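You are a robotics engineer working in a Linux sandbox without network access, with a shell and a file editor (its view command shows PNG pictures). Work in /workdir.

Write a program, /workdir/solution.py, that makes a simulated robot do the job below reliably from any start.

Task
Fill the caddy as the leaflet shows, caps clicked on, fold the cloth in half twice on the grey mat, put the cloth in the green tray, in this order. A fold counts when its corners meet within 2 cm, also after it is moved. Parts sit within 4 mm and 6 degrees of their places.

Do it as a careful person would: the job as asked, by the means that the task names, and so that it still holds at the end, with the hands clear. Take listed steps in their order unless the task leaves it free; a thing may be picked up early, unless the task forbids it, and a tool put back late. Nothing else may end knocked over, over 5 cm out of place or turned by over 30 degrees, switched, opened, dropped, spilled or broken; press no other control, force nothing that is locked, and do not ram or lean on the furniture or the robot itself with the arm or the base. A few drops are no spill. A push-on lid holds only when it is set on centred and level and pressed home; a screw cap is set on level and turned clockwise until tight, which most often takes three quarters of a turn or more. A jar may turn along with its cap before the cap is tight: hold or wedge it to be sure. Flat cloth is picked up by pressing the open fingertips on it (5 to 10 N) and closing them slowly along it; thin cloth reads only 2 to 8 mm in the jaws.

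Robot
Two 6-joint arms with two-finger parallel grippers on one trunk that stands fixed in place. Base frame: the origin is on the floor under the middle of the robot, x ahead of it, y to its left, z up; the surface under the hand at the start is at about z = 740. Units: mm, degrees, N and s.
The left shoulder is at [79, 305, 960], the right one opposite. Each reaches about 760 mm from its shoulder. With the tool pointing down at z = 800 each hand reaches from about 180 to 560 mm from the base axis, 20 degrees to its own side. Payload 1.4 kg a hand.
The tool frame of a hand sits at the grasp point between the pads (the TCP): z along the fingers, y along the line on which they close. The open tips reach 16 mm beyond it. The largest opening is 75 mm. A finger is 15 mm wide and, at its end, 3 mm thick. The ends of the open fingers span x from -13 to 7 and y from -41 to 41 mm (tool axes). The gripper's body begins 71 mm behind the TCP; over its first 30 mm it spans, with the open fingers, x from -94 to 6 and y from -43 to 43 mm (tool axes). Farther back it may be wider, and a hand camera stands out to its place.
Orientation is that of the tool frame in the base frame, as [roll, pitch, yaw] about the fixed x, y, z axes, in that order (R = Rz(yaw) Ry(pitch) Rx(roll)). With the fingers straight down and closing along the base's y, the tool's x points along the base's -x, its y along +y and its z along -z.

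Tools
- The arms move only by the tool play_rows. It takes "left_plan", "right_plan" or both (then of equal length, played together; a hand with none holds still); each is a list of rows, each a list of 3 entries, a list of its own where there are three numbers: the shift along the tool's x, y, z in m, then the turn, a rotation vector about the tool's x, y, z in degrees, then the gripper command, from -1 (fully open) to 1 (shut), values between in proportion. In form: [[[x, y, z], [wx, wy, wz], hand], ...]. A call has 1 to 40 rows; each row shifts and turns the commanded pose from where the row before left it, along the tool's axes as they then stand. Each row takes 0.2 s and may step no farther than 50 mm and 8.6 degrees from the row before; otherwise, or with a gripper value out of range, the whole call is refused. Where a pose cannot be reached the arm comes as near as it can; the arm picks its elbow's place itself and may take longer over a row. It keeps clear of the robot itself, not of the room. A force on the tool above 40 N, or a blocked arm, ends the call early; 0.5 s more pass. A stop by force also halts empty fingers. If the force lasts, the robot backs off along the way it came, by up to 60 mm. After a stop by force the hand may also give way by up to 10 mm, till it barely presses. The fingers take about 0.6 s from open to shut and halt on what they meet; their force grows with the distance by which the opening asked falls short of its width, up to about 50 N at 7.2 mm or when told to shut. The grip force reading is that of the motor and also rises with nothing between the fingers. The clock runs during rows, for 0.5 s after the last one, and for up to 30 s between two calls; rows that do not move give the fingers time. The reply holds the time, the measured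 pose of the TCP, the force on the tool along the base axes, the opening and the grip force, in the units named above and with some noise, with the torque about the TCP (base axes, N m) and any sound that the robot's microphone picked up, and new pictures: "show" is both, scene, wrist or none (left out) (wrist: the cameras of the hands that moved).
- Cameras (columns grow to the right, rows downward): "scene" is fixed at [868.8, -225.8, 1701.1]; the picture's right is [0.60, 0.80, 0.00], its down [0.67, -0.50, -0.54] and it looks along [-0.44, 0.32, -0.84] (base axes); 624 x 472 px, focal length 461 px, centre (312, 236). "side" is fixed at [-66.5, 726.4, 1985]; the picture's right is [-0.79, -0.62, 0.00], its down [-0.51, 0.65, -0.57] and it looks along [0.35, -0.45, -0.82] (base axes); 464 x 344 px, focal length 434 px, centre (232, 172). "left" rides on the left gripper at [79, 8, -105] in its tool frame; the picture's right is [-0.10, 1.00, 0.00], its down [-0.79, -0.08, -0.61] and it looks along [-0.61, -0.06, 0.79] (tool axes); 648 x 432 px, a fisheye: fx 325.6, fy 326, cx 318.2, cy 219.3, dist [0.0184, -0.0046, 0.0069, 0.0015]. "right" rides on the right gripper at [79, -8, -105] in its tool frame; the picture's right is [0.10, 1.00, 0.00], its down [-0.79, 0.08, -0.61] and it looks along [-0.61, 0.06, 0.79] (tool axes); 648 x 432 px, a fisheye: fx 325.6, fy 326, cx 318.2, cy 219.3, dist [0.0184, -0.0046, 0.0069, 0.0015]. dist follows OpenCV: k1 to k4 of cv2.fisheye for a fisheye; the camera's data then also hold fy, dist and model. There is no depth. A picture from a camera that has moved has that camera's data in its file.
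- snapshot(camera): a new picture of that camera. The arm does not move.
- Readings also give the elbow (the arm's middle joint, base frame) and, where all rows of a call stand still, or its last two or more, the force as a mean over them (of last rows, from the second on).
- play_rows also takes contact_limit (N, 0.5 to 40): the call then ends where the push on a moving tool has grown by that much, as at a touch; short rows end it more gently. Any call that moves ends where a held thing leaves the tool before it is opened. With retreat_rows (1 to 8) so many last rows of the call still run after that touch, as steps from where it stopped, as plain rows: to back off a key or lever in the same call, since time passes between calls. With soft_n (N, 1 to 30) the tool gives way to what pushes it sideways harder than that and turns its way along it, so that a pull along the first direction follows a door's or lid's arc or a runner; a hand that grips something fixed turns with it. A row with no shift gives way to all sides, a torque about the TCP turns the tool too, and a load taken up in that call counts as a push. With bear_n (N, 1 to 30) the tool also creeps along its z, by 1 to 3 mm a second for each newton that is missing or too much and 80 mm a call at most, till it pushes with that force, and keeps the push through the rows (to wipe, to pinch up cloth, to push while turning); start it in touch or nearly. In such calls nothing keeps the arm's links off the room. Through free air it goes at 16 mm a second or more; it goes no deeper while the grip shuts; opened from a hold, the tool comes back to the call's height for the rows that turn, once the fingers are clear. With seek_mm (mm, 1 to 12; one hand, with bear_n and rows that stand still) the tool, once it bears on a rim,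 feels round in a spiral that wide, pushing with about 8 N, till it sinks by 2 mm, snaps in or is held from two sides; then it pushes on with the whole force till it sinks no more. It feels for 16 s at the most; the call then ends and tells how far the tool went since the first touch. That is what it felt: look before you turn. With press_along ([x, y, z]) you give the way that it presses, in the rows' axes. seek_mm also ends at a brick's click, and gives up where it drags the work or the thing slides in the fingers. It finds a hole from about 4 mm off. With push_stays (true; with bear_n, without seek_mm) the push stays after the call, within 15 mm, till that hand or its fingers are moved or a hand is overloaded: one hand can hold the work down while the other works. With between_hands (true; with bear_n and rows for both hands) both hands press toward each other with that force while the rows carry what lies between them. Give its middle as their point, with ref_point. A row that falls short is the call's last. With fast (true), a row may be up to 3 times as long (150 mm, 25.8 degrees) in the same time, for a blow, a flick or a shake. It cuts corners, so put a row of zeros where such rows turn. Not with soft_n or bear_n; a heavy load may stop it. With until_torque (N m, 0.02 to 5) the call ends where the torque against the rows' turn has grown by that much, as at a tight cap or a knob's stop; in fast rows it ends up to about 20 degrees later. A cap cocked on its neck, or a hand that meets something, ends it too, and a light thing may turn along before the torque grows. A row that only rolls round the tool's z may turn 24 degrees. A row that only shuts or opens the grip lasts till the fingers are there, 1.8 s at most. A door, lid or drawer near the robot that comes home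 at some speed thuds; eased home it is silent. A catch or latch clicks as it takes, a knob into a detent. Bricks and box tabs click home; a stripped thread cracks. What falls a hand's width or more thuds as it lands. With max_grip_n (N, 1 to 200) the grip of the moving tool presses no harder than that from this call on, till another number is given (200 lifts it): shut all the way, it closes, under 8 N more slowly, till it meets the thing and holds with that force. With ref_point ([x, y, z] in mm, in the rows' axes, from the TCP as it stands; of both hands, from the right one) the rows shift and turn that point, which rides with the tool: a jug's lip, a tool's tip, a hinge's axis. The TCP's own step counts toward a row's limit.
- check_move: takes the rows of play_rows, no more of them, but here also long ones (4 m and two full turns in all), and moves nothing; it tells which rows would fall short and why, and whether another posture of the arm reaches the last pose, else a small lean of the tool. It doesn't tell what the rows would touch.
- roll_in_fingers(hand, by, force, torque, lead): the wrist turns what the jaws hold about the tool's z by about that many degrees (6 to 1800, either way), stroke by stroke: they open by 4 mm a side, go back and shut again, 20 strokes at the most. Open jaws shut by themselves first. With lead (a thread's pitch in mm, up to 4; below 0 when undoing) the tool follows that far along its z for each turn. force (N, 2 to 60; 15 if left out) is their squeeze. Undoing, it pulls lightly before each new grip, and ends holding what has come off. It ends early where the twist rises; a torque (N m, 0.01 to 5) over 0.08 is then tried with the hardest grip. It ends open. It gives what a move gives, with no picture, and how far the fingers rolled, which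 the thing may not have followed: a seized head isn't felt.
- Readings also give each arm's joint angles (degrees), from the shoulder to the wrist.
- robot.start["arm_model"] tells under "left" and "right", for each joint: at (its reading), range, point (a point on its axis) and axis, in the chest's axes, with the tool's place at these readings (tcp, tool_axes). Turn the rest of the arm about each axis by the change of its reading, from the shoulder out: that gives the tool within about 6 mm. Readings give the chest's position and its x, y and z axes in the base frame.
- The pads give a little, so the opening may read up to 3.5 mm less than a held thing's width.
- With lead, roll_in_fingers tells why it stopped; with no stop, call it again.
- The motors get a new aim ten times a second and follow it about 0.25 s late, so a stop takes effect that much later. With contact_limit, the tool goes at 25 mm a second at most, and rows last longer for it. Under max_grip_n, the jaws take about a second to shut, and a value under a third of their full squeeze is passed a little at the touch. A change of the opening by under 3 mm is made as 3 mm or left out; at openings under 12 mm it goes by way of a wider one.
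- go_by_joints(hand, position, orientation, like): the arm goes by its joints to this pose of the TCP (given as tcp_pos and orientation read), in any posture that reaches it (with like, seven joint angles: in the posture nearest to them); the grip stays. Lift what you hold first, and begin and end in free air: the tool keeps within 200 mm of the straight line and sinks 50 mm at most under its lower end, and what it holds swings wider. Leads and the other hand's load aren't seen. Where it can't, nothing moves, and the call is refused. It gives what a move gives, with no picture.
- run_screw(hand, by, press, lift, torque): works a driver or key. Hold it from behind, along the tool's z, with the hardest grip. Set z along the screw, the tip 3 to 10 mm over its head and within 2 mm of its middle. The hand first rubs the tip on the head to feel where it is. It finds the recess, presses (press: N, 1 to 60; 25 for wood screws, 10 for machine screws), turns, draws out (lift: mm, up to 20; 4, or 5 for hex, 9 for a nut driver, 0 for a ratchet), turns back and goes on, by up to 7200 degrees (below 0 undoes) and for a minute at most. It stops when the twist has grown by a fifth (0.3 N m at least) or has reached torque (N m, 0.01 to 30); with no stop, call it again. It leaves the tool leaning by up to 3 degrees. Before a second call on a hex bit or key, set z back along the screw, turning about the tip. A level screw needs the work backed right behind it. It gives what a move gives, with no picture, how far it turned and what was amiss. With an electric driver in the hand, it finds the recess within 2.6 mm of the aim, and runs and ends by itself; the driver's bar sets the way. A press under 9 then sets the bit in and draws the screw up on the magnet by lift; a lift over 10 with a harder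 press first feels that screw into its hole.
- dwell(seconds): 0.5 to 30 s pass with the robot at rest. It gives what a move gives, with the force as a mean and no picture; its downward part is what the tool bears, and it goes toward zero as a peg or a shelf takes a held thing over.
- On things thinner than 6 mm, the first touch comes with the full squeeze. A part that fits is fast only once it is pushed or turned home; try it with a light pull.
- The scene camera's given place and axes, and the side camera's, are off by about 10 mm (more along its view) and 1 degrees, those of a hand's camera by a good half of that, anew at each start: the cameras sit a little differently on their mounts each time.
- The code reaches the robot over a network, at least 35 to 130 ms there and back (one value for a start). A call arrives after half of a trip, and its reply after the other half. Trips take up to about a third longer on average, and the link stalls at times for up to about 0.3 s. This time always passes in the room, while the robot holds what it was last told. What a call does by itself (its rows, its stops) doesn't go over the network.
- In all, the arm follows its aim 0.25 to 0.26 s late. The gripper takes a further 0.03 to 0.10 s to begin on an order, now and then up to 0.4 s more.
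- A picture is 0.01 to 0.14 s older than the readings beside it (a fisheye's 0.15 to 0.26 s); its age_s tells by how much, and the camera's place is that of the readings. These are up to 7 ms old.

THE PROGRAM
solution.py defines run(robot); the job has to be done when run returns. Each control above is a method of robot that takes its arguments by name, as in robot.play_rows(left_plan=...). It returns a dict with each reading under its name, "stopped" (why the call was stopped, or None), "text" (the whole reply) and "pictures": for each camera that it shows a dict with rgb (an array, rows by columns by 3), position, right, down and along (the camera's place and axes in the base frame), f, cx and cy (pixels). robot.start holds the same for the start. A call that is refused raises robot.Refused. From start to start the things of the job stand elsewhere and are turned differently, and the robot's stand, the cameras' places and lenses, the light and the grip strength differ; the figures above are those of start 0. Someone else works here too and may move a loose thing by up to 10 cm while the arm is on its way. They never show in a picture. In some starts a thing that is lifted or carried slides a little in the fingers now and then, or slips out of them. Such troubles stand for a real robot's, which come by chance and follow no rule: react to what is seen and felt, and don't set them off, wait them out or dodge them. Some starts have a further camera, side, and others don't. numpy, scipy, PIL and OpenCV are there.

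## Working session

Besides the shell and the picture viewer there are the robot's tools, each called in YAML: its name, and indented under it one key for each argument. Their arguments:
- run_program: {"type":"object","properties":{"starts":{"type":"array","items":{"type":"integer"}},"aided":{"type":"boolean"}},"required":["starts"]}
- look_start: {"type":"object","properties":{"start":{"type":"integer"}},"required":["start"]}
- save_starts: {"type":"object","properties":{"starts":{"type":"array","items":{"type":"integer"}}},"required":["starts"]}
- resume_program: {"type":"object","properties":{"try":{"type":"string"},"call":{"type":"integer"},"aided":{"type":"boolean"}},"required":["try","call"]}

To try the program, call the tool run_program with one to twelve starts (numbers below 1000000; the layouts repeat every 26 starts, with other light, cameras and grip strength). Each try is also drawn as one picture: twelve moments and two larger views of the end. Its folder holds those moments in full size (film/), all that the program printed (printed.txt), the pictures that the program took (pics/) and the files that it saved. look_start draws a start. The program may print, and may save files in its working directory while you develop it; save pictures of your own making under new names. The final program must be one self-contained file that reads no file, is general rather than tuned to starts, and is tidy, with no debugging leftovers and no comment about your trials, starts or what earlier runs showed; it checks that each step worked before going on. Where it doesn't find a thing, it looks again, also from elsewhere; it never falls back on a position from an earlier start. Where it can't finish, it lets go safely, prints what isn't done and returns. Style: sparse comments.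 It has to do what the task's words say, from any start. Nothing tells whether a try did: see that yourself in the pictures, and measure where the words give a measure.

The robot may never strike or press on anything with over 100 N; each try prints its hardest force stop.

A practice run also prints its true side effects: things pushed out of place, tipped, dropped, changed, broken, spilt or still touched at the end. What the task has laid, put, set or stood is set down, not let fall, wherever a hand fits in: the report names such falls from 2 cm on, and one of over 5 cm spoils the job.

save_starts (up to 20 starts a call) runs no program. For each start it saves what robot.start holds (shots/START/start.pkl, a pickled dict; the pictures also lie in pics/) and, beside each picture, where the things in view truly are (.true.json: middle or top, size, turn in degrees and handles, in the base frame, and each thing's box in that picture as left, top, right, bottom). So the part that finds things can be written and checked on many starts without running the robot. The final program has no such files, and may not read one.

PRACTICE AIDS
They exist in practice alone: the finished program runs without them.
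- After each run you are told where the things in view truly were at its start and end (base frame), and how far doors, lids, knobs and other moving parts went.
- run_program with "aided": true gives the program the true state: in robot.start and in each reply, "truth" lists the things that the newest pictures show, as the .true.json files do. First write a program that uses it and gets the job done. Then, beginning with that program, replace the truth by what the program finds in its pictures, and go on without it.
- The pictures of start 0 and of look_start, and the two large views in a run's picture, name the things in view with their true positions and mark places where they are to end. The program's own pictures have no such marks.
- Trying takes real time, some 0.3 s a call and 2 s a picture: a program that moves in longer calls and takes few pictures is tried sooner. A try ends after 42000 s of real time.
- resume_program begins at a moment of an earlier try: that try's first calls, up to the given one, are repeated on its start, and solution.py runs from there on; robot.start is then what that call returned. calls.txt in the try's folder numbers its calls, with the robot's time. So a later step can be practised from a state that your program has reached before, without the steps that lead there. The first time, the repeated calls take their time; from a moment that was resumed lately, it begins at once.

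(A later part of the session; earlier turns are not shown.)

```bash
cd /workdir && cat > src/i_plan.py <<'EOF'
PAD = .75
SPINS = Pose(np.zeros(3), rot(2, np.arange(0, 360, 10)))
HALF_TURNS = Pose(np.zeros(3), rot(2, np.array([0, 180])))
CORNERS = np.array([[-5.5, 0, 16, 0], [7, 0, 16, 0], [-62, 0, -38, 0], [-88, 0, -49, 0], [79, 0, -105, 18]])


def stack(poses):
    return Pose([pose.p for pose in poses], [pose.R for pose in poses])


class Holds:
    """Poses of a thing in the tool's frame, with the width between the jaws and how poor each hold is."""

    def __init__(self, pose, width, cost):
        self.pose, self.width, self.cost = pose, np.array(width, float), np.array(cost, float)

    def __getitem__(self, index):
        return Holds(self.pose[index], self.width[index], self.cost[index])

    def across(self):
        return np.abs(self.pose.R[..., 1, 2]) < .5


def holds_on(shape, stations, ends=()):
    """Holds across a thing at stations (x, z, width, cost), and by its two ends."""
    rows = [(*station, depth, 0, swing) for station in stations for depth in (7, 11) for swing in range(0, 360, 6)]
    x, z, width, cost, depth, roll, swing = np.array(rows + [(*station, 9, 90, 0) for station in ends], float).T
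    R = rot(1, swing) @ rot(0, roll)
    pose = Pose(np.c_[PAD + 0 * x, 0 * x, depth] - (R @ np.c_[x, 0 * x, z][..., None])[..., 0], R)
    body = hand_balls('left', OPEN)
    free = gap(shape.solids, carry_balls(pose.inv(), body[body[:, 3] > 0])) > 8
    return Holds(pose, width, cost + (depth > 9))[free]


HOLDS = {MARKER: holds_on(MARKER, [(0, 46, 18, 1), (0, 60, 18, 0), (0, 96, 17.3, 2), (0, 105, 14, 4)]),
         CAP: holds_on(CAP, [(0, 20, 20, 0), (0, 28, 20, .5)], [(0, 20, 39.5, 1)]),
         BOTTLE: holds_on(BOTTLE, [(0, 48, 36.5, 0), (0, 66, 36.5, 0), (0, 95, 22, 4)]),
         ERASER: holds_on(ERASER, [(x, 22, 44.5, abs(x) / 25) for x in (-44, -30, -15, 0, 15, 30, 44)])}
RESTS = {MARKER: [lying(-64, 0, 9, 0)], CAP: [lying(-20, 0, 10, 0), Pose()], BOTTLE: [Pose()], ERASER: [Pose()]}


class Stance:
    """Where a hand takes or leaves a thing, and the way by which the empty hand comes or goes."""

    def __init__(self, arm, holds, where, way):
        self.arm, self.hold, self.width, self.where, self.way = arm, holds.pose, float(holds.width), where, way
        self.tool = where * self.hold.inv()


class Options:
    """The costs of an arm having a thing at each of some poses, for each of some holds."""

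    def __init__(self, arm, shape, poses, holds, solids, spare, lift):
        self.arm, self.holds = arm, holds
        self.wheres = poses[:, None] * (HALF_TURNS if shape is ERASER else SPINS)[None]
        tools = (self.wheres[None] * holds.pose.inv()[:, None, None])[...]
        low = carry_balls(tools, CORNERS)
        index = np.nonzero((tools.R[..., 2, 2] < .1) & ((low[..., 2] - low[..., 3]).min(-1) > TABLE - 2))
        cost, tools = np.full(tools.R.shape[:3], np.inf), tools[index]
        balls = carry_balls(poses, shape.balls)
        above = (balls[..., 2] + balls[..., 3]).max(-1)[index[1]] - tools.p[:, 2]
        ways = np.where(above[:, None] < 25, (above[:, None] + 42) * UP, (50 + 35 * tools.R[:, 2:, 2] ** 2) * -tools.R[..., 2])
        reach = np.min([slack(arm.joints(tools.shifted(shift))) for shift in (0, lift * UP, ways)], 0)
        clear = np.where(reach > 1.5, 14., -1)
        for shift in (0 * ways, ways / 2, 0 * ways + lift * UP, ways, ways / 4, 0 * ways + lift / 2 * UP):
            for width in np.unique(holds.width):
                left = np.nonzero((clear > 1.5) & (holds.width[index[0]] == width))[0]
                balls = arm.balls(np.nan_to_num(arm.joints(tools[left].shifted(shift[left]))), width + spare)
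                balls[..., 3] += 4 * (balls[..., 3] > 0)
                clear[left] = np.minimum(clear[left], gap(solids, balls, 14.))
        cost[index] = np.where(clear > 1.5, 30 / np.maximum(clear, 1) + 15 / (np.clip(reach, 0, 25) + 1), np.inf)
        self.ways = np.zeros(cost.shape + (3,))
        self.ways[index] = ways
        self.cost, self.spin = cost.min(2), cost.argmin(2)

    def stance(self, hold, pose):
        spin = self.spin[hold, pose]
        return Stance(self.arm, self.holds[hold], self.wheres[pose, spin], self.ways[hold, pose, spin])


class Planner(Survey):
    """Chooses how to take hold of things and where to put them down."""

    def surroundings(self, arm, skip):
        """What a hand must keep off at close quarters; the fingertips may graze the table."""
        return [box(-2000, 2000, -2000, 2000, 0, TABLE - 4), box(-MAT_HALF, MAT_HALF, -MAT_HALF, MAT_HALF, -50, -4).at(self.mat)
                ] + self.obstacles(arm, skip)[1:]

    def options(self, arm, thing, poses, holds, spare=14, lift=45):
        return Options(arm, thing.shape, poses, holds, self.surroundings(arm, [thing]), spare, lift)

    def clearings(self, thing, count):
        """Poses in which a thing can rest on the bare table, well away from all else."""
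        draw = lambda low, high: self.chance.uniform(low, high, 1500)
        rests = stack(RESTS[thing.shape])[self.chance.integers(len(RESTS[thing.shape]), size=1500)]
        places = Pose(np.c_[draw(-190, 120), draw(MAT_HALF + 25, 490), draw(-2, -2)], rot(2, draw(0, 360)))
        poses = self.mat * places * rests
        balls = carry_balls(poses, thing.shape.balls)
        edge = self.mat.inv().carry(balls[..., :3].reshape(-1, 3)).reshape(1500, -1, 3)
        room = gap(self.fixtures[1:] + self.scenery([thing]), balls, 45.)
        room[(edge[..., 1].min(1) < MAT_HALF + 15) | (edge[..., 0].min(1) < -205)] = 0
        best = np.argsort(-room, kind='stable')[:count]
        return poses[best[room[best] > 12]]

    def plan(self, thing, goal):
        """Stances to take a thing and to leave it: at the goal, or where it can be taken better."""
        holds, choices = HOLDS[thing.shape], []
        takes = {arm: self.options(arm, thing, stack([thing.pose]), holds) for arm in self.arms}
        leaves = {arm: self.options(arm, thing, goal.poses, holds, 6, goal.lift) for arm in self.arms}
        first = {arm: takes[arm].cost[:, 0] + holds.cost + 6 * (arm is self.right) for arm in self.arms}
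        last = {arm: np.where(holds.across()[:, None], leaves[arm].cost + goal.costs, np.inf) for arm in self.arms}
        for arm in self.arms:
            cost = first[arm][:, None] + last[arm]
            hold, pose = np.unravel_index(cost.argmin(), cost.shape)
            choices.append((cost.min(), takes[arm].stance(hold, 0), leaves[arm].stance(hold, pose), True))
        if min(choice[0] for choice in choices) > 32:
            rests = self.clearings(thing, 40)
            onward = np.full(len(rests.p), np.inf)
            for arm in self.arms:
                cost = last[arm].min(1) + holds.cost
                few = np.argsort(cost)[:min(np.isfinite(cost).sum(), 40)]
                onward = np.r_[[onward], self.options(arm, thing, rests, holds[few]).cost + cost[few, None]].min(0)
            for arm in self.arms:
                few = np.argsort(first[arm])[:min(np.isfinite(first[arm]).sum(), 40)]
                stops = self.options(arm, thing, rests, holds[few])
                cost = first[arm][few, None] + stops.cost + onward
                if cost.size:
                    hold, pose = np.unravel_index(cost.argmin(), cost.shape)
                    choices.append((cost.min(), takes[arm].stance(few[hold], 0), stops.stance(hold, pose), False))
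        cost, *choice = min(choices, key=lambda choice: choice[0])
        self.plan_cost = cost
        if np.isinf(cost):
            raise Stuck(f'no hand can bring the {thing.name} to its place')
        return choice
EOF
python3 - <<'EOF'
import re
s=open('/workdir/src/b_shapes.py').read()
s=s.replace("""    least = np.full(len(points), cap)
    for solid in solids:
        reach = np.abs(solid.pose.R) @ solid.half + cap
        near = np.nonzero((np.abs(points[:, :3] - solid.pose.p) < reach + points[:, 3:]).all(1))[0]
        least[near] = np.minimum(least[near], solid.distance(points[near, :3]) - points[near, 3])
    return least.reshape(balls.shape[:-1]).min(-1)""","""    least, (x, y, z, radius) = np.full(len(points), cap), np.ascontiguousarray(points.T)
    for solid in solids:
        reach, near = np.abs(solid.pose.R) @ solid.half + cap, np.arange(len(points))
        for axis, values in ((2, z), (0, x), (1, y)):
            near = near[np.abs(values[near] - solid.pose.p[axis]) < reach[axis] + radius[near]]
        least[near] = np.minimum(least[near], solid.distance(points[near, :3]) - radius[near])
    return least.reshape(balls.shape[:-1]).min(-1)""")
open('/workdir/src/b_shapes.py','w').write(s)
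s=open('/workdir/tp.py').read()
s=s[:s.index("def desc")]+'''def desc(st):
    q=st.arm.joints(st.tool);return '%s t%.0f q5 %.0f q6 %.0f'%(st.arm.side[0],np.degrees(np.arccos(-st.tool.R[2,2])),q[4],q[5])
class G_: pass
if __name__=='__main__':
  for s in map(int,sys.argv[2:]):
    b=fake(s,int(sys.argv[1]));C=b.caddy.pose;out=[];t0=time.time()
    far=lambda th:-norm((C*Pose(HOLES[th.colour])).p-SHOULDER['left'])
    for th in sorted(b.markers,key=far)+sorted(b.caps,key=far)+[b.bottle,b.eraser]:
        g=G_();g.costs=0
        if th.shape is MARKER: g.poses=one(C*Pose([*HOLES[th.colour][:2],FLOOR]));g.lift=55
        elif th.shape is CAP: g.poses=one(C*Pose([*HOLES[th.colour][:2],FLOOR+100]));g.lift=40
        elif th.shape is BOTTLE: g.poses=one(C*Pose(RING));g.lift=35
        else:
            g.poses=stack([C*Pose(POCKET+[0,0,z+22*np.sin(np.radians(l))],rot(0,l)) for l in(0,8,15) for z in (0,4,8)]);g.lift=35;g.costs=np.array([l/8+z/4 for l in(0,8,15) for z in (0,4,8)])
        o=th.name[:2]+th.name.split()[-1][0].upper()
        try:
            for k in range(3):
                t,l,final=b.plan(th,g);o+=' %.0f/t%.0f%s'%(b.plan_cost,np.degrees(np.arccos(-l.tool.R[2,2])),'R'*(l.arm.side=='right'));th.pose=l.where
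                if final:break
        except Stuck: o+=' FAIL'
        out.append(o);th.pose=g.poses[0]
    print(s,'%.0fs'%(time.time()-t0),' | '.join(out),flush=True)
'''
open('/workdir/tp.py','w').write(s)
EOF
python3 build.py && (python3 tp.py 0 $(seq 0 2 25) > tmp/p0.txt & python3 tp.py 1 $(seq 1 2 25) > tmp/p1.txt; wait; cat tmp/p0.txt tmp/p1.txt)
```

```text
0 7s grM 10/t84 | reM 10/t84 | blM 11/t84 | blM 11/t84 | grC 11/t72 | reC 11/t90 | blC 10/t84 | blC 11/t60 | boB 13/t66 | erE 18/t49
2 7s blM 10/t84 | blM 10/t84 | reM 11/t84 | grM 11/t84 | blC 11/t90 | blC 10/t90 | reC 11/t42 | grC 10/t84 | boB 8/t48 | erE FAIL
4 8s blM 10/t84 | blM 11/t84 | reM 10/t84 | grM 11/t84 | blC 12/t84 | blC 9/t84 | reC 18/t78 | grC 11/t60 | boB 6/t42 | erE FAIL
6 8s grM 11/t84 | reM 11/t78 | blM 11/t78 | blM 11/t78 | grC 17/t90 | reC 10/t78 | blC 10/t66 | blC 10/t78 | boB 6/t12 | erE FAIL
8 11s blM 11/t84 | blM 13/t78 | grM 11/t84 | reM 16/t84 | blC FAIL | blC 13/t84 | grC 9/t84 | reC 14/t84 | boB 5/t42 | erE 23/t48 12/t15
10 16s blM 10/t84 | blM 11/t84 | reM 11/t84 | grM 11/t84 | blC 21/t36 9/t90 | blC 9/t90 | reC 20/t18 9/t84 | grC 9/t84 | boB 5/t42 | erE 14/t23
12 8s grM 14/t90 | reM 12/t84 | blM 12/t84 | blM 12/t84 | grC FAIL | reC 9/t84 | blC 10/t84 | blC 11/t54 | boB 5/t48 | erE 14/t23
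14 15s grM 11/t90 | reM 11/t78 | blM 11/t78 | blM 17/t72 | grC 9/t84 | reC 10/t78 | blC 9/t84 | blC 18/t0 10/t78 | boB 5/t42 | erE FAIL
16 24s grM 11/t78 | reM 11/t78 | blM 11/t78 | blM 11/t84 | grC 9/t84 | reC 22/t30 10/t78 | blC 18/t0 10/t78 | blC 9/t84 | boB 5/t54 | erE 14/t23
18 9s grM 11/t90 | reM 11/t90 | blM 12/t90 | blM 11/t90 | grC 15/t84 | reC 10/t84 | blC 24/t24 11/t90 | blC 9/t90 | boB 6/t66 | erE FAIL
20 24s grM 12/t84 | reM 11/t78 | blM 13/t78 | blM 12/t78 | grC FAIL | reC 23/t12 10/t78 | blC 20/t18 10/t78 | blC 11/t84 | boB 5/t42 | erE 12/t15
22 11s grM 11/t84 | reM 11/t84 | blM 11/t84 | blM 11/t84 | grC 12/t72 | reC FAIL | blC 9/t84 | blC 11/t60 | boB 5/t42 | erE 14/t23
24 8s blM 11/t78 | grM 11/t84 | blM 11/t78 | reM 11/t78 | blC 11/t60 | grC 11/t84 | blC 11/t84 | reC 10/t78 | boB 6/t36 | erE 13/t16
1 9s blM 17/t90 | blM 15/t84 | reM 12/t90 | grM 11/t90 | blC 10/t90 | blC 19/t0 10/t90 | reC 24/t90R | grC 9/t90 | boB 5/t54 | erE FAIL
3 14s blM 20/t0 11/t66 | blM 10/t84 | reM 12/t84 | grM 14/t90 | blC 25/t6 10/t84 | blC 11/t60 | reC 9/t84 | grC 9/t84 | boB 5/t36 | erE FAIL
5 21s grM 10/t84 | reM 12/t84 | blM 11/t78 | blM 11/t78 | grC 9/t84 | reC 19/t0 9/t84 | blC 20/t18 12/t54 | blC 10/t84 | boB 5/t42 | erE 13/t15
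7 10s grM 10/t84 | reM 12/t84 | blM 11/t84 | blM 10/t84 | grC 11/t78 | reC 23/t0 9/t90 | blC 11/t66 | blC 11/t60 | boB 5/t54 | erE 13/t19
9 7s grM 11/t84 | reM 11/t84 | blM 11/t84 | blM 11/t84 | grC 18/t90 | reC 15/t72 | blC 9/t84 | blC 9/t84 | boB 13/t66 | erE 17/t43
11 8s blM 11/t84 | grM 11/t84 | blM 11/t84 | reM 11/t78 | blC 19/t90 | grC 11/t84 | blC 10/t84 | reC 10/t84 | boB 5/t42 | erE FAIL
13 16s blM 10/t84 | blM 11/t84 | reM 11/t78 | grM 11/t84 | blC 10/t84 | blC 9/t84 | reC 27/t36 10/t84 | grC FAIL | boB 5/t42 | erE 14/t28
15 7s grM 16/t90 | reM 12/t84 | blM 11/t84 | blM 17/t90 | grC 10/t72 | reC 10/t84 | blC 14/t48 | blC 22/t90 | boB 11/t54 | erE 16/t50
17 12s grM 11/t84 | blM 10/t84 | reM 11/t78 | blM 11/t78 | grC 10/t84 | blC 9/t84 | reC FAIL | blC 10/t84 | boB 5/t42 | erE 15/t33
19 14s grM 10/t84 | reM 11/t84 | blM 11/t84 | blM 11/t84 | grC 20/t6 10/t90 | reC 13/t90 | blC 21/t0 10/t90 | blC 11/t66 | boB 5/t60 | erE 17/t50
21 7s blM 10/t84 | blM 10/t84 | reM 10/t84 | grM 11/t84 | blC 9/t90 | blC 11/t66 | reC 9/t84 | grC 11/t90 | boB 5/t42 | erE 15/t39
23 13s grM 14/t90 | reM 11/t78 | blM 11/t84 | blM 15/t72 | grC 11/t60 | reC FAIL | blC 9/t84 | blC 10/t78 | boB 5/t42 | erE 15/t33
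25 11s grM 10/t84 | reM 11/t78 | blM 11/t78 | blM 11/t78 | grC 9/t84 | reC 10/t84 | blC 10/t78 | blC FAIL | boB 10/t36 | erE 15/t33
```

```bash
cd /workdir && cat > tp2.py <<'EOF'
from tp import *
def goal(b,th):
    C=b.caddy.pose;g=G_();g.costs=0
    if th.shape is MARKER: g.poses=one(C*Pose([*HOLES[th.colour][:2],FLOOR]));g.lift=55
    elif th.shape is CAP: g.poses=one(C*Pose([*HOLES[th.colour][:2],FLOOR+100]));g.lift=40
    elif th.shape is BOTTLE: g.poses=one(C*Pose(RING));g.lift=35
    else:
        g.poses=stack([C*Pose(POCKET+[0,0,z+22*np.sin(np.radians(l))],rot(0,l)) for l in(0,8,15,22) for z in (0,4,8)]);g.lift=35;g.costs=np.array([l/8+z/4 for l in(0,8,15,22) for z in (0,4,8)])
    return g
if __name__=='__main__':
  for s,n in [(2,'eraser'),(4,'eraser'),(6,'eraser'),(14,'eraser'),(18,'eraser'),(1,'eraser'),(3,'eraser'),(11,'eraser'),(8,'black cap'),(12,'green cap'),(20,'green cap'),(22,'red cap'),(13,'green cap'),(17,'red cap'),(23,'red cap'),(25,'blue cap')]:
    b=fake(s,s%2);th=[t for t in b.things if t.name==n][0];H=HOLDS[th.shape]
    def cnt(o): return '%d(%.0f)'%(np.isfinite(o.cost.min(1)).sum(),o.cost.min())
    early=[cnt(b.options(a,th,one(th.pose),H)) for a in b.arms]
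    for t in b.markers+(b.caps+[b.bottle] if n=='eraser' else []): t.pose=goal(b,t).poses[0]
    g=goal(b,th)
    print(s,n,th.pose.p,'caddy %.0f'%bearing(b.caddy.pose.R[:,0]),b.caddy.pose.p[:2],'early',early,'late',[cnt(b.options(a,th,one(th.pose),H)) for a in b.arms],'leave',[cnt(b.options(a,th,g.poses,H,6,g.lift)) for a in b.arms])
EOF
python3 tp2.py
```

```text
2 eraser [516. 470. 740.] caddy 115 [621. 293.] early ['211(3)', '0(inf)'] late ['211(3)', '0(inf)'] leave ['0(inf)', '0(inf)']
4 eraser [580. 525. 740.] caddy 131 [601. 348.] early ['61(3)', '0(inf)'] late ['53(3)', '0(inf)'] leave ['0(inf)', '0(inf)']
6 eraser [494. 482. 740.] caddy 88 [545. 317.] early ['114(3)', '0(inf)'] late ['133(3)', '0(inf)'] leave ['0(inf)', '0(inf)']
14 eraser [652. 215. 740.] caddy -86 [522. 297.] early ['0(inf)', '0(inf)'] late ['0(inf)', '0(inf)'] leave ['197(5)', '0(inf)']
18 eraser [718. 420. 740.] caddy 2 [691. 256.] early ['0(inf)', '0(inf)'] late ['0(inf)', '0(inf)'] leave ['79(7)', '0(inf)']
1 eraser [657. 225. 740.] caddy -174 [689.  77.] early ['0(inf)', '0(inf)'] late ['0(inf)', '0(inf)'] leave ['2(11)', '0(inf)']
3 eraser [669. 444. 740.] caddy -171 [557. 248.] early ['0(inf)', '0(inf)'] late ['0(inf)', '0(inf)'] leave ['49(5)', '0(inf)']
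11 eraser [629. 298. 740.] caddy -90 [539. 300.] early ['0(inf)', '0(inf)'] late ['0(inf)', '0(inf)'] leave ['184(5)', '0(inf)']
8 black cap [632.95 319.4  750.  ] caddy -87 [509. 365.] early ['18(5)', '0(inf)'] late ['0(inf)', '0(inf)'] leave ['112(4)', '0(inf)']
12 green cap [720.91 488.89 750.  ] caddy -6 [571. 362.] early ['0(inf)', '0(inf)'] late ['0(inf)', '0(inf)'] leave ['62(4)', '0(inf)']
20 green cap [563.46 275.59 750.  ] caddy -85 [478. 255.] early ['19(5)', '0(inf)'] late ['0(inf)', '0(inf)'] leave ['120(4)', '28(4)']
22 red cap [678.5  219.51 750.  ] caddy -90 [589. 200.] early ['0(inf)', '0(inf)'] late ['0(inf)', '0(inf)'] leave ['51(4)', '16(4)']
13 green cap [656.97 367.04 750.  ] caddy -90 [539. 350.] early ['9(5)', '0(inf)'] late ['0(inf)', '0(inf)'] leave ['108(4)', '6(4)']
17 red cap [627.18 206.92 750.  ] caddy -96 [545. 237.] early ['9(6)', '0(inf)'] late ['0(inf)', '0(inf)'] leave ['65(4)', '20(4)']
23 red cap [686.95  88.03 750.  ] caddy -91 [540. 184.] early ['0(inf)', '0(inf)'] late ['0(inf)', '0(inf)'] leave ['71(4)', '26(4)']
25 blue cap [644.18 294.92 750.  ] caddy -93 [531. 236.] early ['1(14)', '0(inf)'] late ['0(inf)', '0(inf)'] leave ['71(4)', '14(4)']
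```

```bash
cd /workdir && ls tmp/*.png | head -40; ls runs/005_start16/pics | head -30
```

```text
tmp/a.png
tmp/b.png
tmp/r746.png
tmp/r751.png
000_left.json
000_left.png
000_right.json
000_right.png
000_scene.json
000_scene.png
000_side.json
000_side.png
002_left.json
002_left.png
003_left.json
003_left.png
005_left.json
005_left.png
006_left.json
006_left.png
008_left.json
008_left.png
009_left.json
009_left.png
011_left.json
011_left.png
014_left.json
014_left.png
017_left.json
017_left.png
021_left.json
021_left.png
025_left.json
025_left.png
```

```bash
cd /workdir && cat > t15.py <<'EOF'
from off import *
ims=[]
for s in (3,):
    b=bench(f'011_start{s}');b.furnish()
    for S in b.fixtures[2:3]:
        X,Y=np.meshgrid(np.arange(-S.half[0],S.half[0],.5),np.arange(S.half[1],-S.half[1],-.5))
        P=S.pose.carry(np.stack([X,Y,0*X+S.half[2]-2],-1).reshape(-1,3)).reshape(X.shape+(3,))
        V=sum(b.views.values(),[]);c=S.pose.p
        V=sorted(V,key=lambda v:-v.sees(P[::20,::20].reshape(-1,3)).mean()*1000+norm(v.pose.p-c))[:1]
        for v in V: ims.append(sample(v.rgb,v.pixels(P))[...,::-1].copy())
cv2.imwrite('tmp/a.png',np.vstack(ims))
EOF
python3 t15.py
```

```text
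(no output)
```

View /workdir/tmp/a.png

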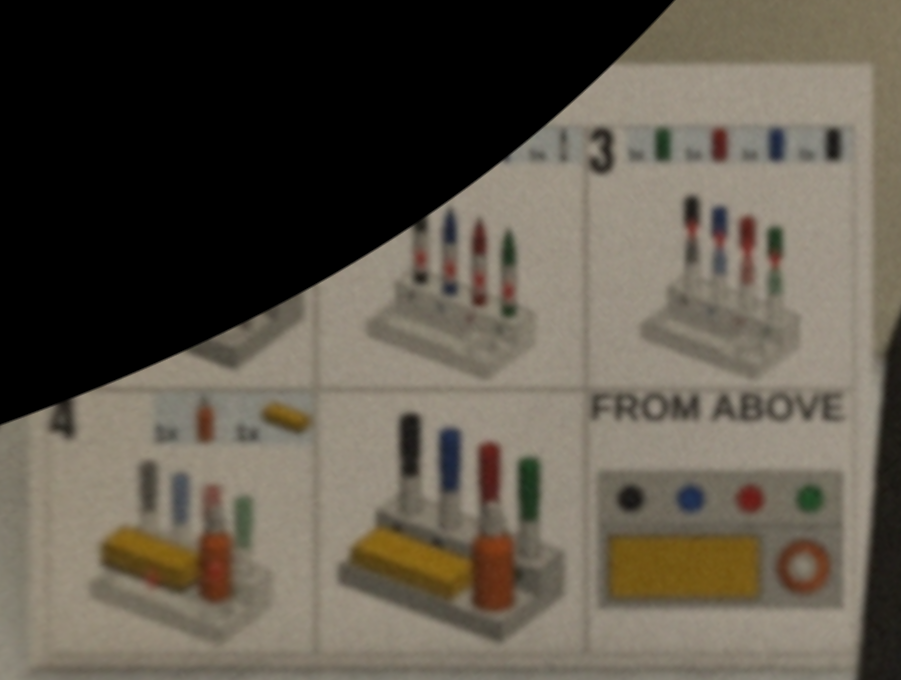

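```bash
cd /workdir && cat > tp3.py <<'EOF'
from tp2 import *
def cnt(o): return '%d(%.0f)'%(np.isfinite(o.cost.min(1)).sum(),o.cost.min())
def ends():
    rows=[(d,sw) for d in (8,11,14,17) for sw in np.arange(0,10,2)];d,sw=np.array(rows,float).T
    R=rot(1,sw)@rot(0,90+0*sw);return Holds(Pose(np.c_[PAD+0*d,0*d,d]-R@[0,0,20.],R),39.5+0*d,0*d),rows
for s,n in [(12,'green cap'),(22,'red cap'),(23,'red cap'),(25,'blue cap'),(13,'red cap'),(10,'black cap'),(11,'black cap')]:
    b=fake(s);th=[t for t in b.things if t.name==n][0];H,rows=ends()
    for yaw in (0,-12,12,-24,24):
        c=th.pose*Pose(20*UP);P=Pose(c.p,rot(2,yaw)@c.R)*Pose(-20*UP)
        o=b.options(b.left,th,one(P),H,14,25);i=o.cost.argmin();keep=b.things;b.things=[th,b.caddy];o2=b.options(b.left,th,one(P),H,14,25);b.things=[th];o3=b.options(b.left,th,one(P),H,14,25);b.things=keep
        print(s,n,yaw,cnt(o),rows[i],desc(o.stance(i,0)),'| only caddy',cnt(o2),'alone',cnt(o3))
for s in (2,4,6,1,0,9,15,19):
    b=fake(s);th=b.eraser;H=HOLDS[ERASER]
    for t in b.markers+b.caps: t.pose=goal(b,t).poses[0]
    V=[(l,z) for l in(-15,-8,0,8,15,22) for z in (0,4,8)];P=stack([b.caddy.pose*Pose(POCKET+[0,0,z+22*np.sin(np.radians(abs(l)))],rot(0,l)) for l,z in V])
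    o=b.options(b.left,th,P,H,6,30);print(s,[(v,round(c)) for v,c in zip(V,o.cost.min(0)) if c<99])
EOF
python3 tp3.py
```

```text
12 green cap 0 0(inf) (8, np.int64(0)) l t90 q5 -11 q6 0 | only caddy 12(4) alone 12(4)
12 green cap -12 0(inf) (8, np.int64(0)) l t90 q5 -27 q6 0 | only caddy 7(4) alone 7(4)
12 green cap 12 4(13) (8, np.int64(8)) l t48 q5 3 q6 -3 | only caddy 4(13) alone 12(4)
12 green cap -24 0(inf) (8, np.int64(0)) l t90 q5 -42 q6 0 | only caddy 0(inf) alone 0(inf)
12 green cap 24 0(inf) (8, np.int64(0)) l t90 q5 21 q6 -0 | only caddy 0(inf) alone 9(4)
22 red cap 0 0(inf) (8, np.int64(0)) l t90 q5 nan q6 nan | only caddy 0(inf) alone 0(inf)
22 red cap -12 0(inf) (8, np.int64(0)) l t90 q5 nan q6 nan | only caddy 0(inf) alone 0(inf)
22 red cap 12 0(inf) (8, np.int64(0)) l t90 q5 nan q6 nan | only caddy 0(inf) alone 0(inf)
22 red cap -24 0(inf) (8, np.int64(0)) l t90 q5 nan q6 nan | only caddy 0(inf) alone 0(inf)
22 red cap 24 0(inf) (8, np.int64(0)) l t90 q5 nan q6 nan | only caddy 0(inf) alone 0(inf)
23 red cap 0 0(inf) (8, np.int64(0)) l t90 q5 19 q6 -0 | only caddy 0(inf) alone 20(4)
23 red cap -12 0(inf) (8, np.int64(0)) l t90 q5 3 q6 -0 | only caddy 0(inf) alone 20(4)
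23 red cap 12 0(inf) (8, np.int64(0)) l t90 q5 35 q6 -0 | only caddy 0(inf) alone 19(4)
23 red cap -24 0(inf) (8, np.int64(0)) l t90 q5 -14 q6 0 | only caddy 0(inf) alone 20(4)
23 red cap 24 8(5) (17, np.int64(0)) l t50 q5 33 q6 -33 | only caddy 8(5) alone 8(5)
25 blue cap 0 0(inf) (8, np.int64(0)) l t90 q5 -80 q6 0 | only caddy 0(inf) alone 0(inf)
25 blue cap -12 0(inf) (8, np.int64(0)) l t90 q5 nan q6 nan | only caddy 0(inf) alone 0(inf)
25 blue cap 12 3(8) (17, np.int64(8)) l t38 q5 -32 q6 51 | only caddy 20(4) alone 20(4)
25 blue cap -24 0(inf) (8, np.int64(0)) l t90 q5 nan q6 nan | only caddy 0(inf) alone 0(inf)
25 blue cap 24 17(4) (17, np.int64(0)) l t40 q5 -27 q6 37 | only caddy 20(3) alone 20(3)
13 red cap 0 0(inf) (8, np.int64(0)) l t90 q5 78 q6 -0 | only caddy 0(inf) alone 0(inf)
13 red cap -12 0(inf) (8, np.int64(0)) l t90 q5 65 q6 -0 | only caddy 0(inf) alone 0(inf)
13 red cap 12 0(inf) (8, np.int64(0)) l t90 q5 nan q6 nan | only caddy 0(inf) alone 0(inf)
13 red cap -24 0(inf) (8, np.int64(0)) l t90 q5 51 q6 -0 | only caddy 0(inf) alone 19(4)
13 red cap 24 0(inf) (8, np.int64(0)) l t90 q5 nan q6 nan | only caddy 0(inf) alone 0(inf)
10 black cap 0 0(inf) (8, np.int64(0)) l t90 q5 nan q6 nan | only caddy 19(6) alone 19(6)
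10 black cap -12 0(inf) (8, np.int64(0)) l t90 q5 nan q6 nan | only caddy 0(inf) alone 0(inf)
10 black cap 12 0(inf) (8, np.int64(0)) l t90 q5 nan q6 nan | only caddy 0(inf) alone 0(inf)
10 black cap -24 0(inf) (8, np.int64(0)) l t90 q5 nan q6 nan | only caddy 0(inf) alone 0(inf)
10 black cap 24 0(inf) (8, np.int64(0)) l t90 q5 nan q6 nan | only caddy 0(inf) alone 0(inf)
11 black cap 0 7(4) (17, np.int64(0)) l t30 q5 10 q6 -18 | only caddy 7(4) alone 20(3)
11 black cap -12 18(3) (17, np.int64(2)) l t32 q5 4 q6 -6 | only caddy 18(3) alone 20(3)
11 black cap 12 2(8) (17, np.int64(2)) l t32 q5 17 q6 -30 | only caddy 2(8) alone 20(3)
11 black cap -24 20(3) (17, np.int64(2)) l t32 q5 -3 q6 5 | only caddy 20(3) alone 20(3)
11 black cap 24 0(inf) (8, np.int64(0)) l t90 q5 57 q6 -0 | only caddy 0(inf) alone 20(3)
2 []
4 [((8, 8), 15), ((15, 8), 8), ((22, 8), 12)]
6 []
1 [((8, 8), 15), ((15, 8), 8), ((22, 8), 10)]
0 [((8, 4), 16), ((8, 8), 10), ((15, 8), 10)]
9 [((8, 4), 15), ((8, 8), 10), ((15, 8), 9)]
15 [((8, 4), 12), ((8, 8), 8), ((15, 8), 8), ((22, 8), 10)]
19 [((8, 4), 13), ((8, 8), 10), ((15, 4), 16), ((15, 8), 7), ((22, 8), 9)]
```

```bash
cd /workdir && cat > t16.py <<'EOF'
from off import *
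for s in (1,18,6,3):
    b=bench(f'011_start{s}');b.furnish();T=camlib.truth(s)
    print(s,[(th.name,round(bearing(th.pose.R[:,2])),T[th.name.replace(' cap',' marker cap')]['yaw']) for th in b.caps],round(bearing(b.eraser.pose.R[:,0])),T['board eraser']['yaw'],round(bearing(b.caddy.pose.R[:,0])),T['marker caddy']['yaw'])
    dump(b.__dict__,f'tmp/fur_{s}.pkl')
EOF
python3 t16.py
```

```text
1 [('black cap', 161, 161.0), ('blue cap', 94, -91.0), ('red cap', 110, -139.0), ('green cap', 122, 118.0)] 81 -103.0 -169 -174.0
18 [('black cap', 81, -145.0), ('blue cap', 101, -79.0), ('red cap', 138, -42.0), ('green cap', 128, -52.0)] 51 51.0 2 2.0
6 [('black cap', 25, -66.0), ('blue cap', 6, -174.0), ('red cap', 177, -3.0), ('green cap', 51, -129.0)] 7 7.0 88 88.0
3 [('black cap', 92, 92.0), ('blue cap', 111, -70.0), ('red cap', 14, -166.0), ('green cap', 81, 80.0)] 116 115.0 -171 -171.0
```

```bash
cd /workdir && sed -i "s/t\['yaw'\]+90+180\*flip/t['yaw']+180*flip/" tp.py && python3 - <<'EOF'
s=open('/workdir/tp.py').read()
s=s.replace("+[b.bottle,b.eraser]","+[b.eraser,b.bottle]")
open('/workdir/tp.py','w').write(s)
s=open('/workdir/src/i_plan.py').read()
s=s.replace("""    x, z, width, cost, depth, roll, swing = np.array(rows + [(*station, 9, 90, 0) for station in ends], float).T""","""    rows += [(*station, depth, 90, swing) for station in ends for depth in (9, 13) for swing in (0, 3, 7)]
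    x, z, width, cost, depth, roll, swing = np.array(rows, float).T""")
open('/workdir/src/i_plan.py','w').write(s)
EOF
python3 build.py; (python3 tp.py 0 $(seq 0 25) > tmp/p0.txt & python3 tp.py 1 $(seq 0 25) > tmp/p1.txt; wait; for f in 0 1; do echo flip $f; grep -o -E '^[0-9]+ |\w+ ([0-9/tR]+ )*FAIL' tmp/p$f.txt | tr '\n' ' '; echo; done); python3 t13.py | cut -c1-700
```

```text
flip 0
0  1  erE FAIL 2  erE FAIL 3  erE FAIL 4  5  6  erE FAIL 7  8  9  10  11  erE FAIL 12  grC FAIL 13  reC FAIL grC FAIL 14  erE FAIL 15  16  17  reC FAIL 18  erE FAIL 19  20  grC FAIL 21  22  reC FAIL 23  reC FAIL erE FAIL 24  25  
flip 1
0  1  erE FAIL 2  erE FAIL 3  erE FAIL 4  5  6  erE FAIL 7  8  9  10  11  erE FAIL 12  grC FAIL 13  reC FAIL grC FAIL 14  erE FAIL 15  16  17  reC FAIL 18  erE FAIL 19  20  grC FAIL 21  22  reC FAIL 23  reC FAIL erE FAIL 24  25  
1 10.409503698348999
caddy [0 1 0] 0.87 | tray [0 1 1] 0.85 | bottle [-1  0  1] 0.97 | eraser [-1  1  1] 0.93 | black marker [0 1 0] 0.87 | blue marker [0 1 0] 0.85 | red marker [0 0 0] 0.87 | green marker [0 1 0] 0.82 | black cap [0 1 0] 0.99 | blue cap [-1  1  0] 1.00 | red cap [0 0 0] 0.91 | green cap [0 0 0] 0.94
[[-1.0, -2.0], [1.0, -2.0], [1.0, 0.0], [-9.0, 3.0]]
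  board [224.61 170.    61.  ] [-0.87 -0.04  0.5 ] [[845.55 -90.91 741.  ]]
  board [220. 170.  61.] [-0.87 -0.06  0.5 ] [[ 930.04 -721.64  740.99]]
18 10.256525039672852
caddy [0 0 0] 0.95 | tray [1 0 0] 0.86 | bottle [0 0 1] 0.93 | eraser [0 1 1] 0.99 | black marker [0 1 1] 0.83 | blue marker [0 1 1] 0.81 | red marker [0 0 1] 0.81 | green marker [0 1 1] 0.77 | black cap [-1  1  1] 0.98 | blue cap [-1  1  1] 0.99 | red cap [-2  2  0] 1.00 | green cap [-1  1  0] 0.97
[[0.0, -2.0], [0.0, 0.0], [2.0, 0.0], [0.0, 2.0]]
  board [220. 170.  61.] [-0.86 -0.08  0.5 ] [[845.86 205.29 741.  ]]
  board [220. 170.  61.] [-0.87  0.01  0.5 ] [[ 930.04 -453.44  740.99]]
6 10.513206720352173
caddy [0 1 0] 0.95 | tray [ 2 -1  1] 0.86 | bottle [0 1 0] 0.90 | eraser [ 0  1 -1] 0.92 | black marker [0 1 0] 0.88 | blue marker [0 1 0] 0.82 | red marker [0 0 0] 0.85 | green marker [0 1 0] 0.76 | black cap [-1  1  0] 0.97 | blue cap [0 0 0] 0.94 | red cap [0 0 0] 0.98 | green cap [-1  1  0] 0.95
[[-1.0, -0.0], [2.0, -2.0], [0.0, 1.0], [0.0, 2.0]]
  board [230.59 170.    61.  ] [-0.82  0.28  0.5 ] [[706.41 278.91 741.  ]]
  board [220. 170.  61.] [-0.87  0.    0.5 ] [[ 781.31 -441.81  740.99]]
3 10.368991613388062
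caddy [0 1 0] 0.90 | tray [1 0 0] 0.81 | bottle [0 1 1] 0.98 | eraser [0 1 1] 0.96 | black marker [0 1 0] 0.87 | blue marker [0 1 0] 0.81 | red marker [0 0 0] 0.86 | green marker [0 1 0] 0.82 | black cap [0 1 0] 0.91 | blue cap [0 1 0] 0.97 | red cap [0 1 0] 0.97 | green cap [-1  0  0] 0.97
[[0.0, -2.0], [2.0, -1.0], [1.0, 2.0], [0.0, 2.0]]
  board [225.14 170.    61.  ] [-0.86  0.06  0.5 ] [[741.01 166.22 741.  ]]
  board [220. 170.  61.] [-0.87  0.    0.5 ] [[ 830.85 -453.9   741.  ]]
```

```bash
cd /workdir && sed -i "s/\[(0, 20, 20, 0), (0, 28, 20, .5)\]/[(0, 11, 20, 2), (0, 20, 20, 0), (0, 29, 20, .5)]/" src/i_plan.py && python3 build.py && cat > tp3.py <<'EOF'
from tp2 import *
def cnt(o): return '%d(%.0f)'%(np.isfinite(o.cost.min(1)).sum(),o.cost.min())
for s,n in [(12,'green cap'),(13,'red cap'),(13,'green cap'),(17,'red cap'),(20,'green cap'),(22,'red cap'),(23,'red cap'),(23,'eraser'),(1,'eraser'),(3,'eraser'),(11,'eraser'),(14,'eraser'),(18,'eraser')]:
    b=fake(s);th=[t for t in b.things if t.name==n][0];H=HOLDS[th.shape];out=[]
    if n=='eraser':
        c=th.pose*Pose([0,0,0]);V=[(l,yaw) for l in (-18,-10,0,10,18) for yaw in (-15,0,15)];P=stack([c*Pose([0,0,22*np.sin(np.radians(abs(l)))],rot(2,yaw)@rot(0,l)) for l,yaw in V])
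    else:
        c=th.pose*Pose(20*UP);V=[(z,yaw) for z in (0,3) for yaw in (-15,0,15)];P=stack([Pose(c.p+z*UP,rot(2,yaw)@c.R)*Pose(-20*UP) for z,yaw in V])
    for things in (b.things,[th,b.caddy],[th]):
        b.things=things;o=b.options(b.left,th,P,H,14,30);out.append(' '.join('%d,%d:%d'%(*v,c) for v,c in zip(V,o.cost.min(0)) if c<99))
    print(s,n,' || '.join(out))
EOF
python3 tp3.py
```

```text
12 green cap 3,0:16 3,15:12 || 0,-15:8 0,0:5 3,-15:5 3,0:4 3,15:12 || 0,-15:8 0,0:5 0,15:5 3,-15:5 3,0:4 3,15:4
13 red cap 0,0:19 0,15:11 3,-15:15 3,0:8 3,15:8 || 0,-15:4 0,0:4 0,15:11 3,-15:3 3,0:3 3,15:8 || 0,-15:4 0,0:4 0,15:4 3,-15:3 3,0:3 3,15:3
13 green cap 0,-15:4 0,0:6 0,15:9 3,-15:3 3,0:4 3,15:5 || 0,-15:4 0,0:6 0,15:9 3,-15:3 3,0:4 3,15:5 || 0,-15:4 0,0:4 0,15:4 3,-15:3 3,0:3 3,15:3
17 red cap 0,-15:18 0,0:10 0,15:9 3,-15:7 3,0:6 3,15:5 || 0,-15:18 0,0:10 0,15:9 3,-15:7 3,0:6 3,15:5 || 0,-15:7 0,0:5 0,15:5 3,-15:5 3,0:3 3,15:3
20 green cap 0,-15:4 0,0:3 0,15:3 3,-15:3 3,0:3 3,15:2 || 0,-15:4 0,0:3 0,15:3 3,-15:3 3,0:3 3,15:2 || 0,-15:3 0,0:3 0,15:3 3,-15:3 3,0:3 3,15:2
22 red cap 0,-15:5 0,0:8 3,-15:3 3,0:7 || 0,-15:5 0,0:8 3,-15:3 3,0:7 || 0,-15:5 0,0:5 0,15:5 3,-15:3 3,0:3 3,15:3
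23 red cap  ||  || 0,-15:5 0,0:5 0,15:5 3,-15:3 3,0:3 3,15:3
23 eraser -18,0:2 -18,15:3 -10,0:4 -10,15:2 0,-15:7 0,15:2 10,-15:2 10,0:10 10,15:9 18,-15:2 18,0:5 18,15:7 || -18,-15:2 -18,0:2 -18,15:2 -10,-15:2 -10,0:2 -10,15:2 0,-15:2 0,0:2 0,15:2 10,-15:2 10,0:2 10,15:2 18,-15:2 18,0:2 18,15:2 || -18,-15:2 -18,0:2 -18,15:2 -10,-15:2 -10,0:2 -10,15:2 0,-15:2 0,0:2 0,15:2 10,-15:2 10,0:2 10,15:2 18,-15:2 18,0:2 18,15:2
1 eraser 10,-15:2 18,-15:2 18,0:2 18,15:2 || 10,-15:2 18,-15:2 18,0:2 18,15:2 || 10,-15:2 18,-15:2 18,0:2 18,15:2
3 eraser -18,15:2 -10,15:2 || -18,15:2 -10,15:2 || -18,15:2 -10,15:2
11 eraser 10,-15:18 || 10,-15:18 || 10,-15:2 10,0:3 10,15:2 18,-15:2 18,0:2 18,15:2
14 eraser 0,15:4 10,15:2 18,-15:2 18,0:2 18,15:2 || 0,15:4 10,15:2 18,-15:2 18,0:2 18,15:2 || 0,15:3 10,15:2 18,-15:2 18,0:2 18,15:2
18 eraser -18,-15:2 -18,0:2 -18,15:6 -10,-15:2 -10,0:4 0,-15:2 10,-15:3 18,-15:6 || -18,-15:2 -18,0:2 -18,15:6 -10,-15:2 -10,0:4 0,-15:2 10,-15:3 18,-15:6 || -18,-15:2 -18,0:2 -18,15:2 -10,-15:2 -10,0:2 -10,15:3 0,-15:2 0,0:3 10,-15:2 18,-15:2
```

```bash
cd /workdir && cat > tp3.py <<'EOF'
from tp2 import *
import lib
H=holds_on(ERASER,[(x,z,44.5,0) for x in (-49,-40,-25,0,25,40,49) for z in (22,26)])
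for s in (2,6,4,1):
    b=fake(s);th=b.eraser
    for t in b.markers+b.caps: t.pose=goal(b,t).poses[0]
    V=[(l,z) for l in(-25,-18,-12,-6,0,5,10,15,22) for z in (4,8,12,16)];P=stack([b.caddy.pose*Pose(POCKET+[0,0,z+22*np.sin(np.radians(abs(l)))],rot(0,l)) for l,z in V])
    o=b.options(b.left,th,P,H,5,22);print(s,[(v,round(c)) for v,c in zip(V,o.cost.min(0)) if c<99])
    if np.isfinite(o.cost.min()):
        h,p=np.unravel_index(o.cost.argmin(),o.cost.shape);st=o.stance(h,p);print(desc(st),(b.caddy.pose.inv()*st.tool).p,(b.caddy.pose.inv()*st.tool).R[:,2])
    for dx,dy,dyaw in ((-35,0,0),(0,0,20),(0,0,-20),(-25,0,20)):
        if s!=2: break
        b=fake(s);th=b.eraser;b.caddy.pose=Pose(b.caddy.pose.p+[dx,dy,0],rot(2,dyaw)@b.caddy.pose.R)
        for t in b.markers+b.caps: t.pose=goal(b,t).poses[0]
        P=stack([b.caddy.pose*Pose(POCKET+[0,0,z+22*np.sin(np.radians(abs(l)))],rot(0,l)) for l,z in V])
        o=b.options(b.left,th,P,H,5,22);print('  ',dx,dy,dyaw,[(v,round(c)) for v,c in zip(V,o.cost.min(0)) if c<99])
EOF
python3 tp3.py
```

```text
2 []
   -35 0 0 [((10, 4), 9), ((10, 8), 9), ((10, 12), 9), ((10, 16), 7), ((15, 12), 12), ((15, 16), 11)]
   0 0 20 [((10, 4), 7), ((10, 8), 6), ((10, 12), 6), ((10, 16), 6), ((15, 4), 8), ((15, 8), 4), ((15, 12), 4), ((15, 16), 4), ((22, 4), 9), ((22, 8), 5), ((22, 12), 3), ((22, 16), 3)]
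   0 0 -20 []
   -25 0 20 [((10, 4), 7), ((10, 8), 6), ((10, 12), 6), ((10, 16), 6), ((15, 4), 8), ((15, 8), 4), ((15, 12), 4), ((15, 16), 4), ((22, 4), 9), ((22, 8), 5), ((22, 12), 3), ((22, 16), 3)]
6 [((0, 16), 22)]
l t12 q5 12 q6 76 [-79.02 -20.    56.6 ] [ 0.21 -0.   -0.98]
4 [((10, 4), 8), ((10, 8), 8), ((10, 12), 8), ((10, 16), 7), ((15, 4), 8), ((15, 8), 4), ((15, 12), 4), ((15, 16), 4), ((22, 4), 11), ((22, 8), 7), ((22, 12), 7), ((22, 16), 4)]
l t61 q5 -60 q6 53 [ 31.15 -28.32  56.75] [-0.87  0.13 -0.48]
1 [((10, 4), 7), ((10, 8), 6), ((10, 12), 6), ((10, 16), 6), ((15, 4), 7), ((15, 8), 4), ((15, 12), 4), ((15, 16), 4), ((22, 4), 9), ((22, 8), 5), ((22, 12), 3), ((22, 16), 3)]
l t41 q5 -4 q6 -30 [ 27.86 -33.24  61.01] [-0.59  0.3  -0.75]
```

```bash
cd /workdir
cat > build.py <<'EOF'
import sys,glob
parts=[open(f).read().strip('\n') for f in sorted(glob.glob('/workdir/src/[a-z]_*.py'))]
def join(parts): return '\n\n\n'.join(parts)+'\n'
open('/workdir/lib.py','w').write(join(parts+[open('/workdir/dev/rec.py').read()]))
if len(sys.argv)>1 and sys.argv[1]=='final': open('/workdir/solution.py','w').write(''.join(l for l in join(parts).splitlines(True) if not l.rstrip().endswith('# dev')))
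elif len(sys.argv)>1: open('/workdir/solution.py','w').write(join(parts+[open('/workdir/dev/'+f+'.py').read() for f in ['rec']+sys.argv[1:]]))
EOF
cat > t17.py <<'EOF'
from off import *
for s in (1,18,6,3):
    b=Survey.__new__(Survey);b.__dict__.update(undump(f'tmp/fur_{s}.pkl'));V=b.views[b.left]
    for cap in b.caps:
        out=[[],[]]
        for v in V:
            eye=cap.pose.inv().carry(v.pose.p[None])[0]
            for e,(z,sg) in enumerate(((0,-1),(40,1))):
                d=eye-[0,0,z];cos=sg*d[2]/norm(d)
                P=cap.pose.carry(np.r_[circle(0,0,z,3,6),[[0,0,z]]]);side=cap.pose.carry(np.array([[*(10*unit(d[:2])),k] for k in (12,20,28)]))
                if cos>.3 and v.sees(P).all() and not hidden(P,v.pose.p,b.scenery([cap]),2).any():
                    c=sample(v.colour,v.pixels(P)).max(1).mean();sd=sample(v.colour,v.pixels(side)).max(1).mean()
                    out[e].append((norm(d)/cos,'%.2f/%.2f@%d'%(c,sd,norm(d)/cos)))
        print(s,cap.name,*[' '.join(x[1] for x in sorted(o)[:4])+' |' for o in out])
EOF
python3 build.py; python3 t17.py
```

```text
1 black cap  | 0.17/0.25@460 0.18/0.18@563 0.18/0.30@602 0.17/0.26@715 |
1 blue cap 0.45/0.58@1060 | 0.07/0.80@455 0.08/0.78@476 0.05/0.81@482 0.08/0.77@668 |
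1 red cap  | 0.17/0.88@541 0.15/0.88@545 0.16/0.90@606 0.14/0.82@626 |
1 green cap 0.22/0.50@711 0.16/0.46@712 0.16/0.47@865 0.22/0.49@1023 |  |
18 black cap 0.15/0.22@545 0.23/0.23@601 0.16/0.22@635 0.18/0.22@666 | 0.01/0.37@636 0.02/0.27@726 0.01/0.53@930 |
18 blue cap 0.50/0.79@531 0.45/0.69@840 0.45/0.67@935 0.47/0.69@1096 | 0.12/0.77@591 0.09/0.80@751 0.12/0.89@825 0.09/0.92@948 |
18 red cap 0.50/0.54@699 0.46/0.77@728 0.56/0.73@1304 0.53/0.73@1369 |  |
18 green cap  | 0.07/0.68@486 0.08/0.61@555 0.12/0.65@903 0.09/0.64@923 |
6 black cap 0.17/0.20@1022 | 0.10/0.25@1266 |
6 blue cap 0.38/0.75@670 0.46/0.68@810 0.47/0.69@874 0.42/0.79@938 |  |
6 red cap  | 0.18/0.83@519 0.20/0.81@529 0.17/0.62@731 0.20/0.76@794 |
6 green cap 0.35/0.59@512 0.31/0.45@578 0.33/0.57@603 0.33/0.44@911 | 0.06/0.73@875 0.18/0.60@1242 |
3 black cap 0.04/0.16@910 0.04/0.15@995 0.04/0.16@1057 |  |
3 blue cap 0.40/0.67@598 0.46/0.65@666 | 0.09/0.78@488 0.09/0.82@522 0.06/0.84@525 0.11/0.69@732 |
3 red cap 0.39/0.75@461 0.41/0.74@522 0.37/0.74@583 0.38/0.63@756 |  |
3 green cap 0.16/0.44@599 0.11/0.45@621 0.09/0.52@633 0.14/0.40@649 |  |
```

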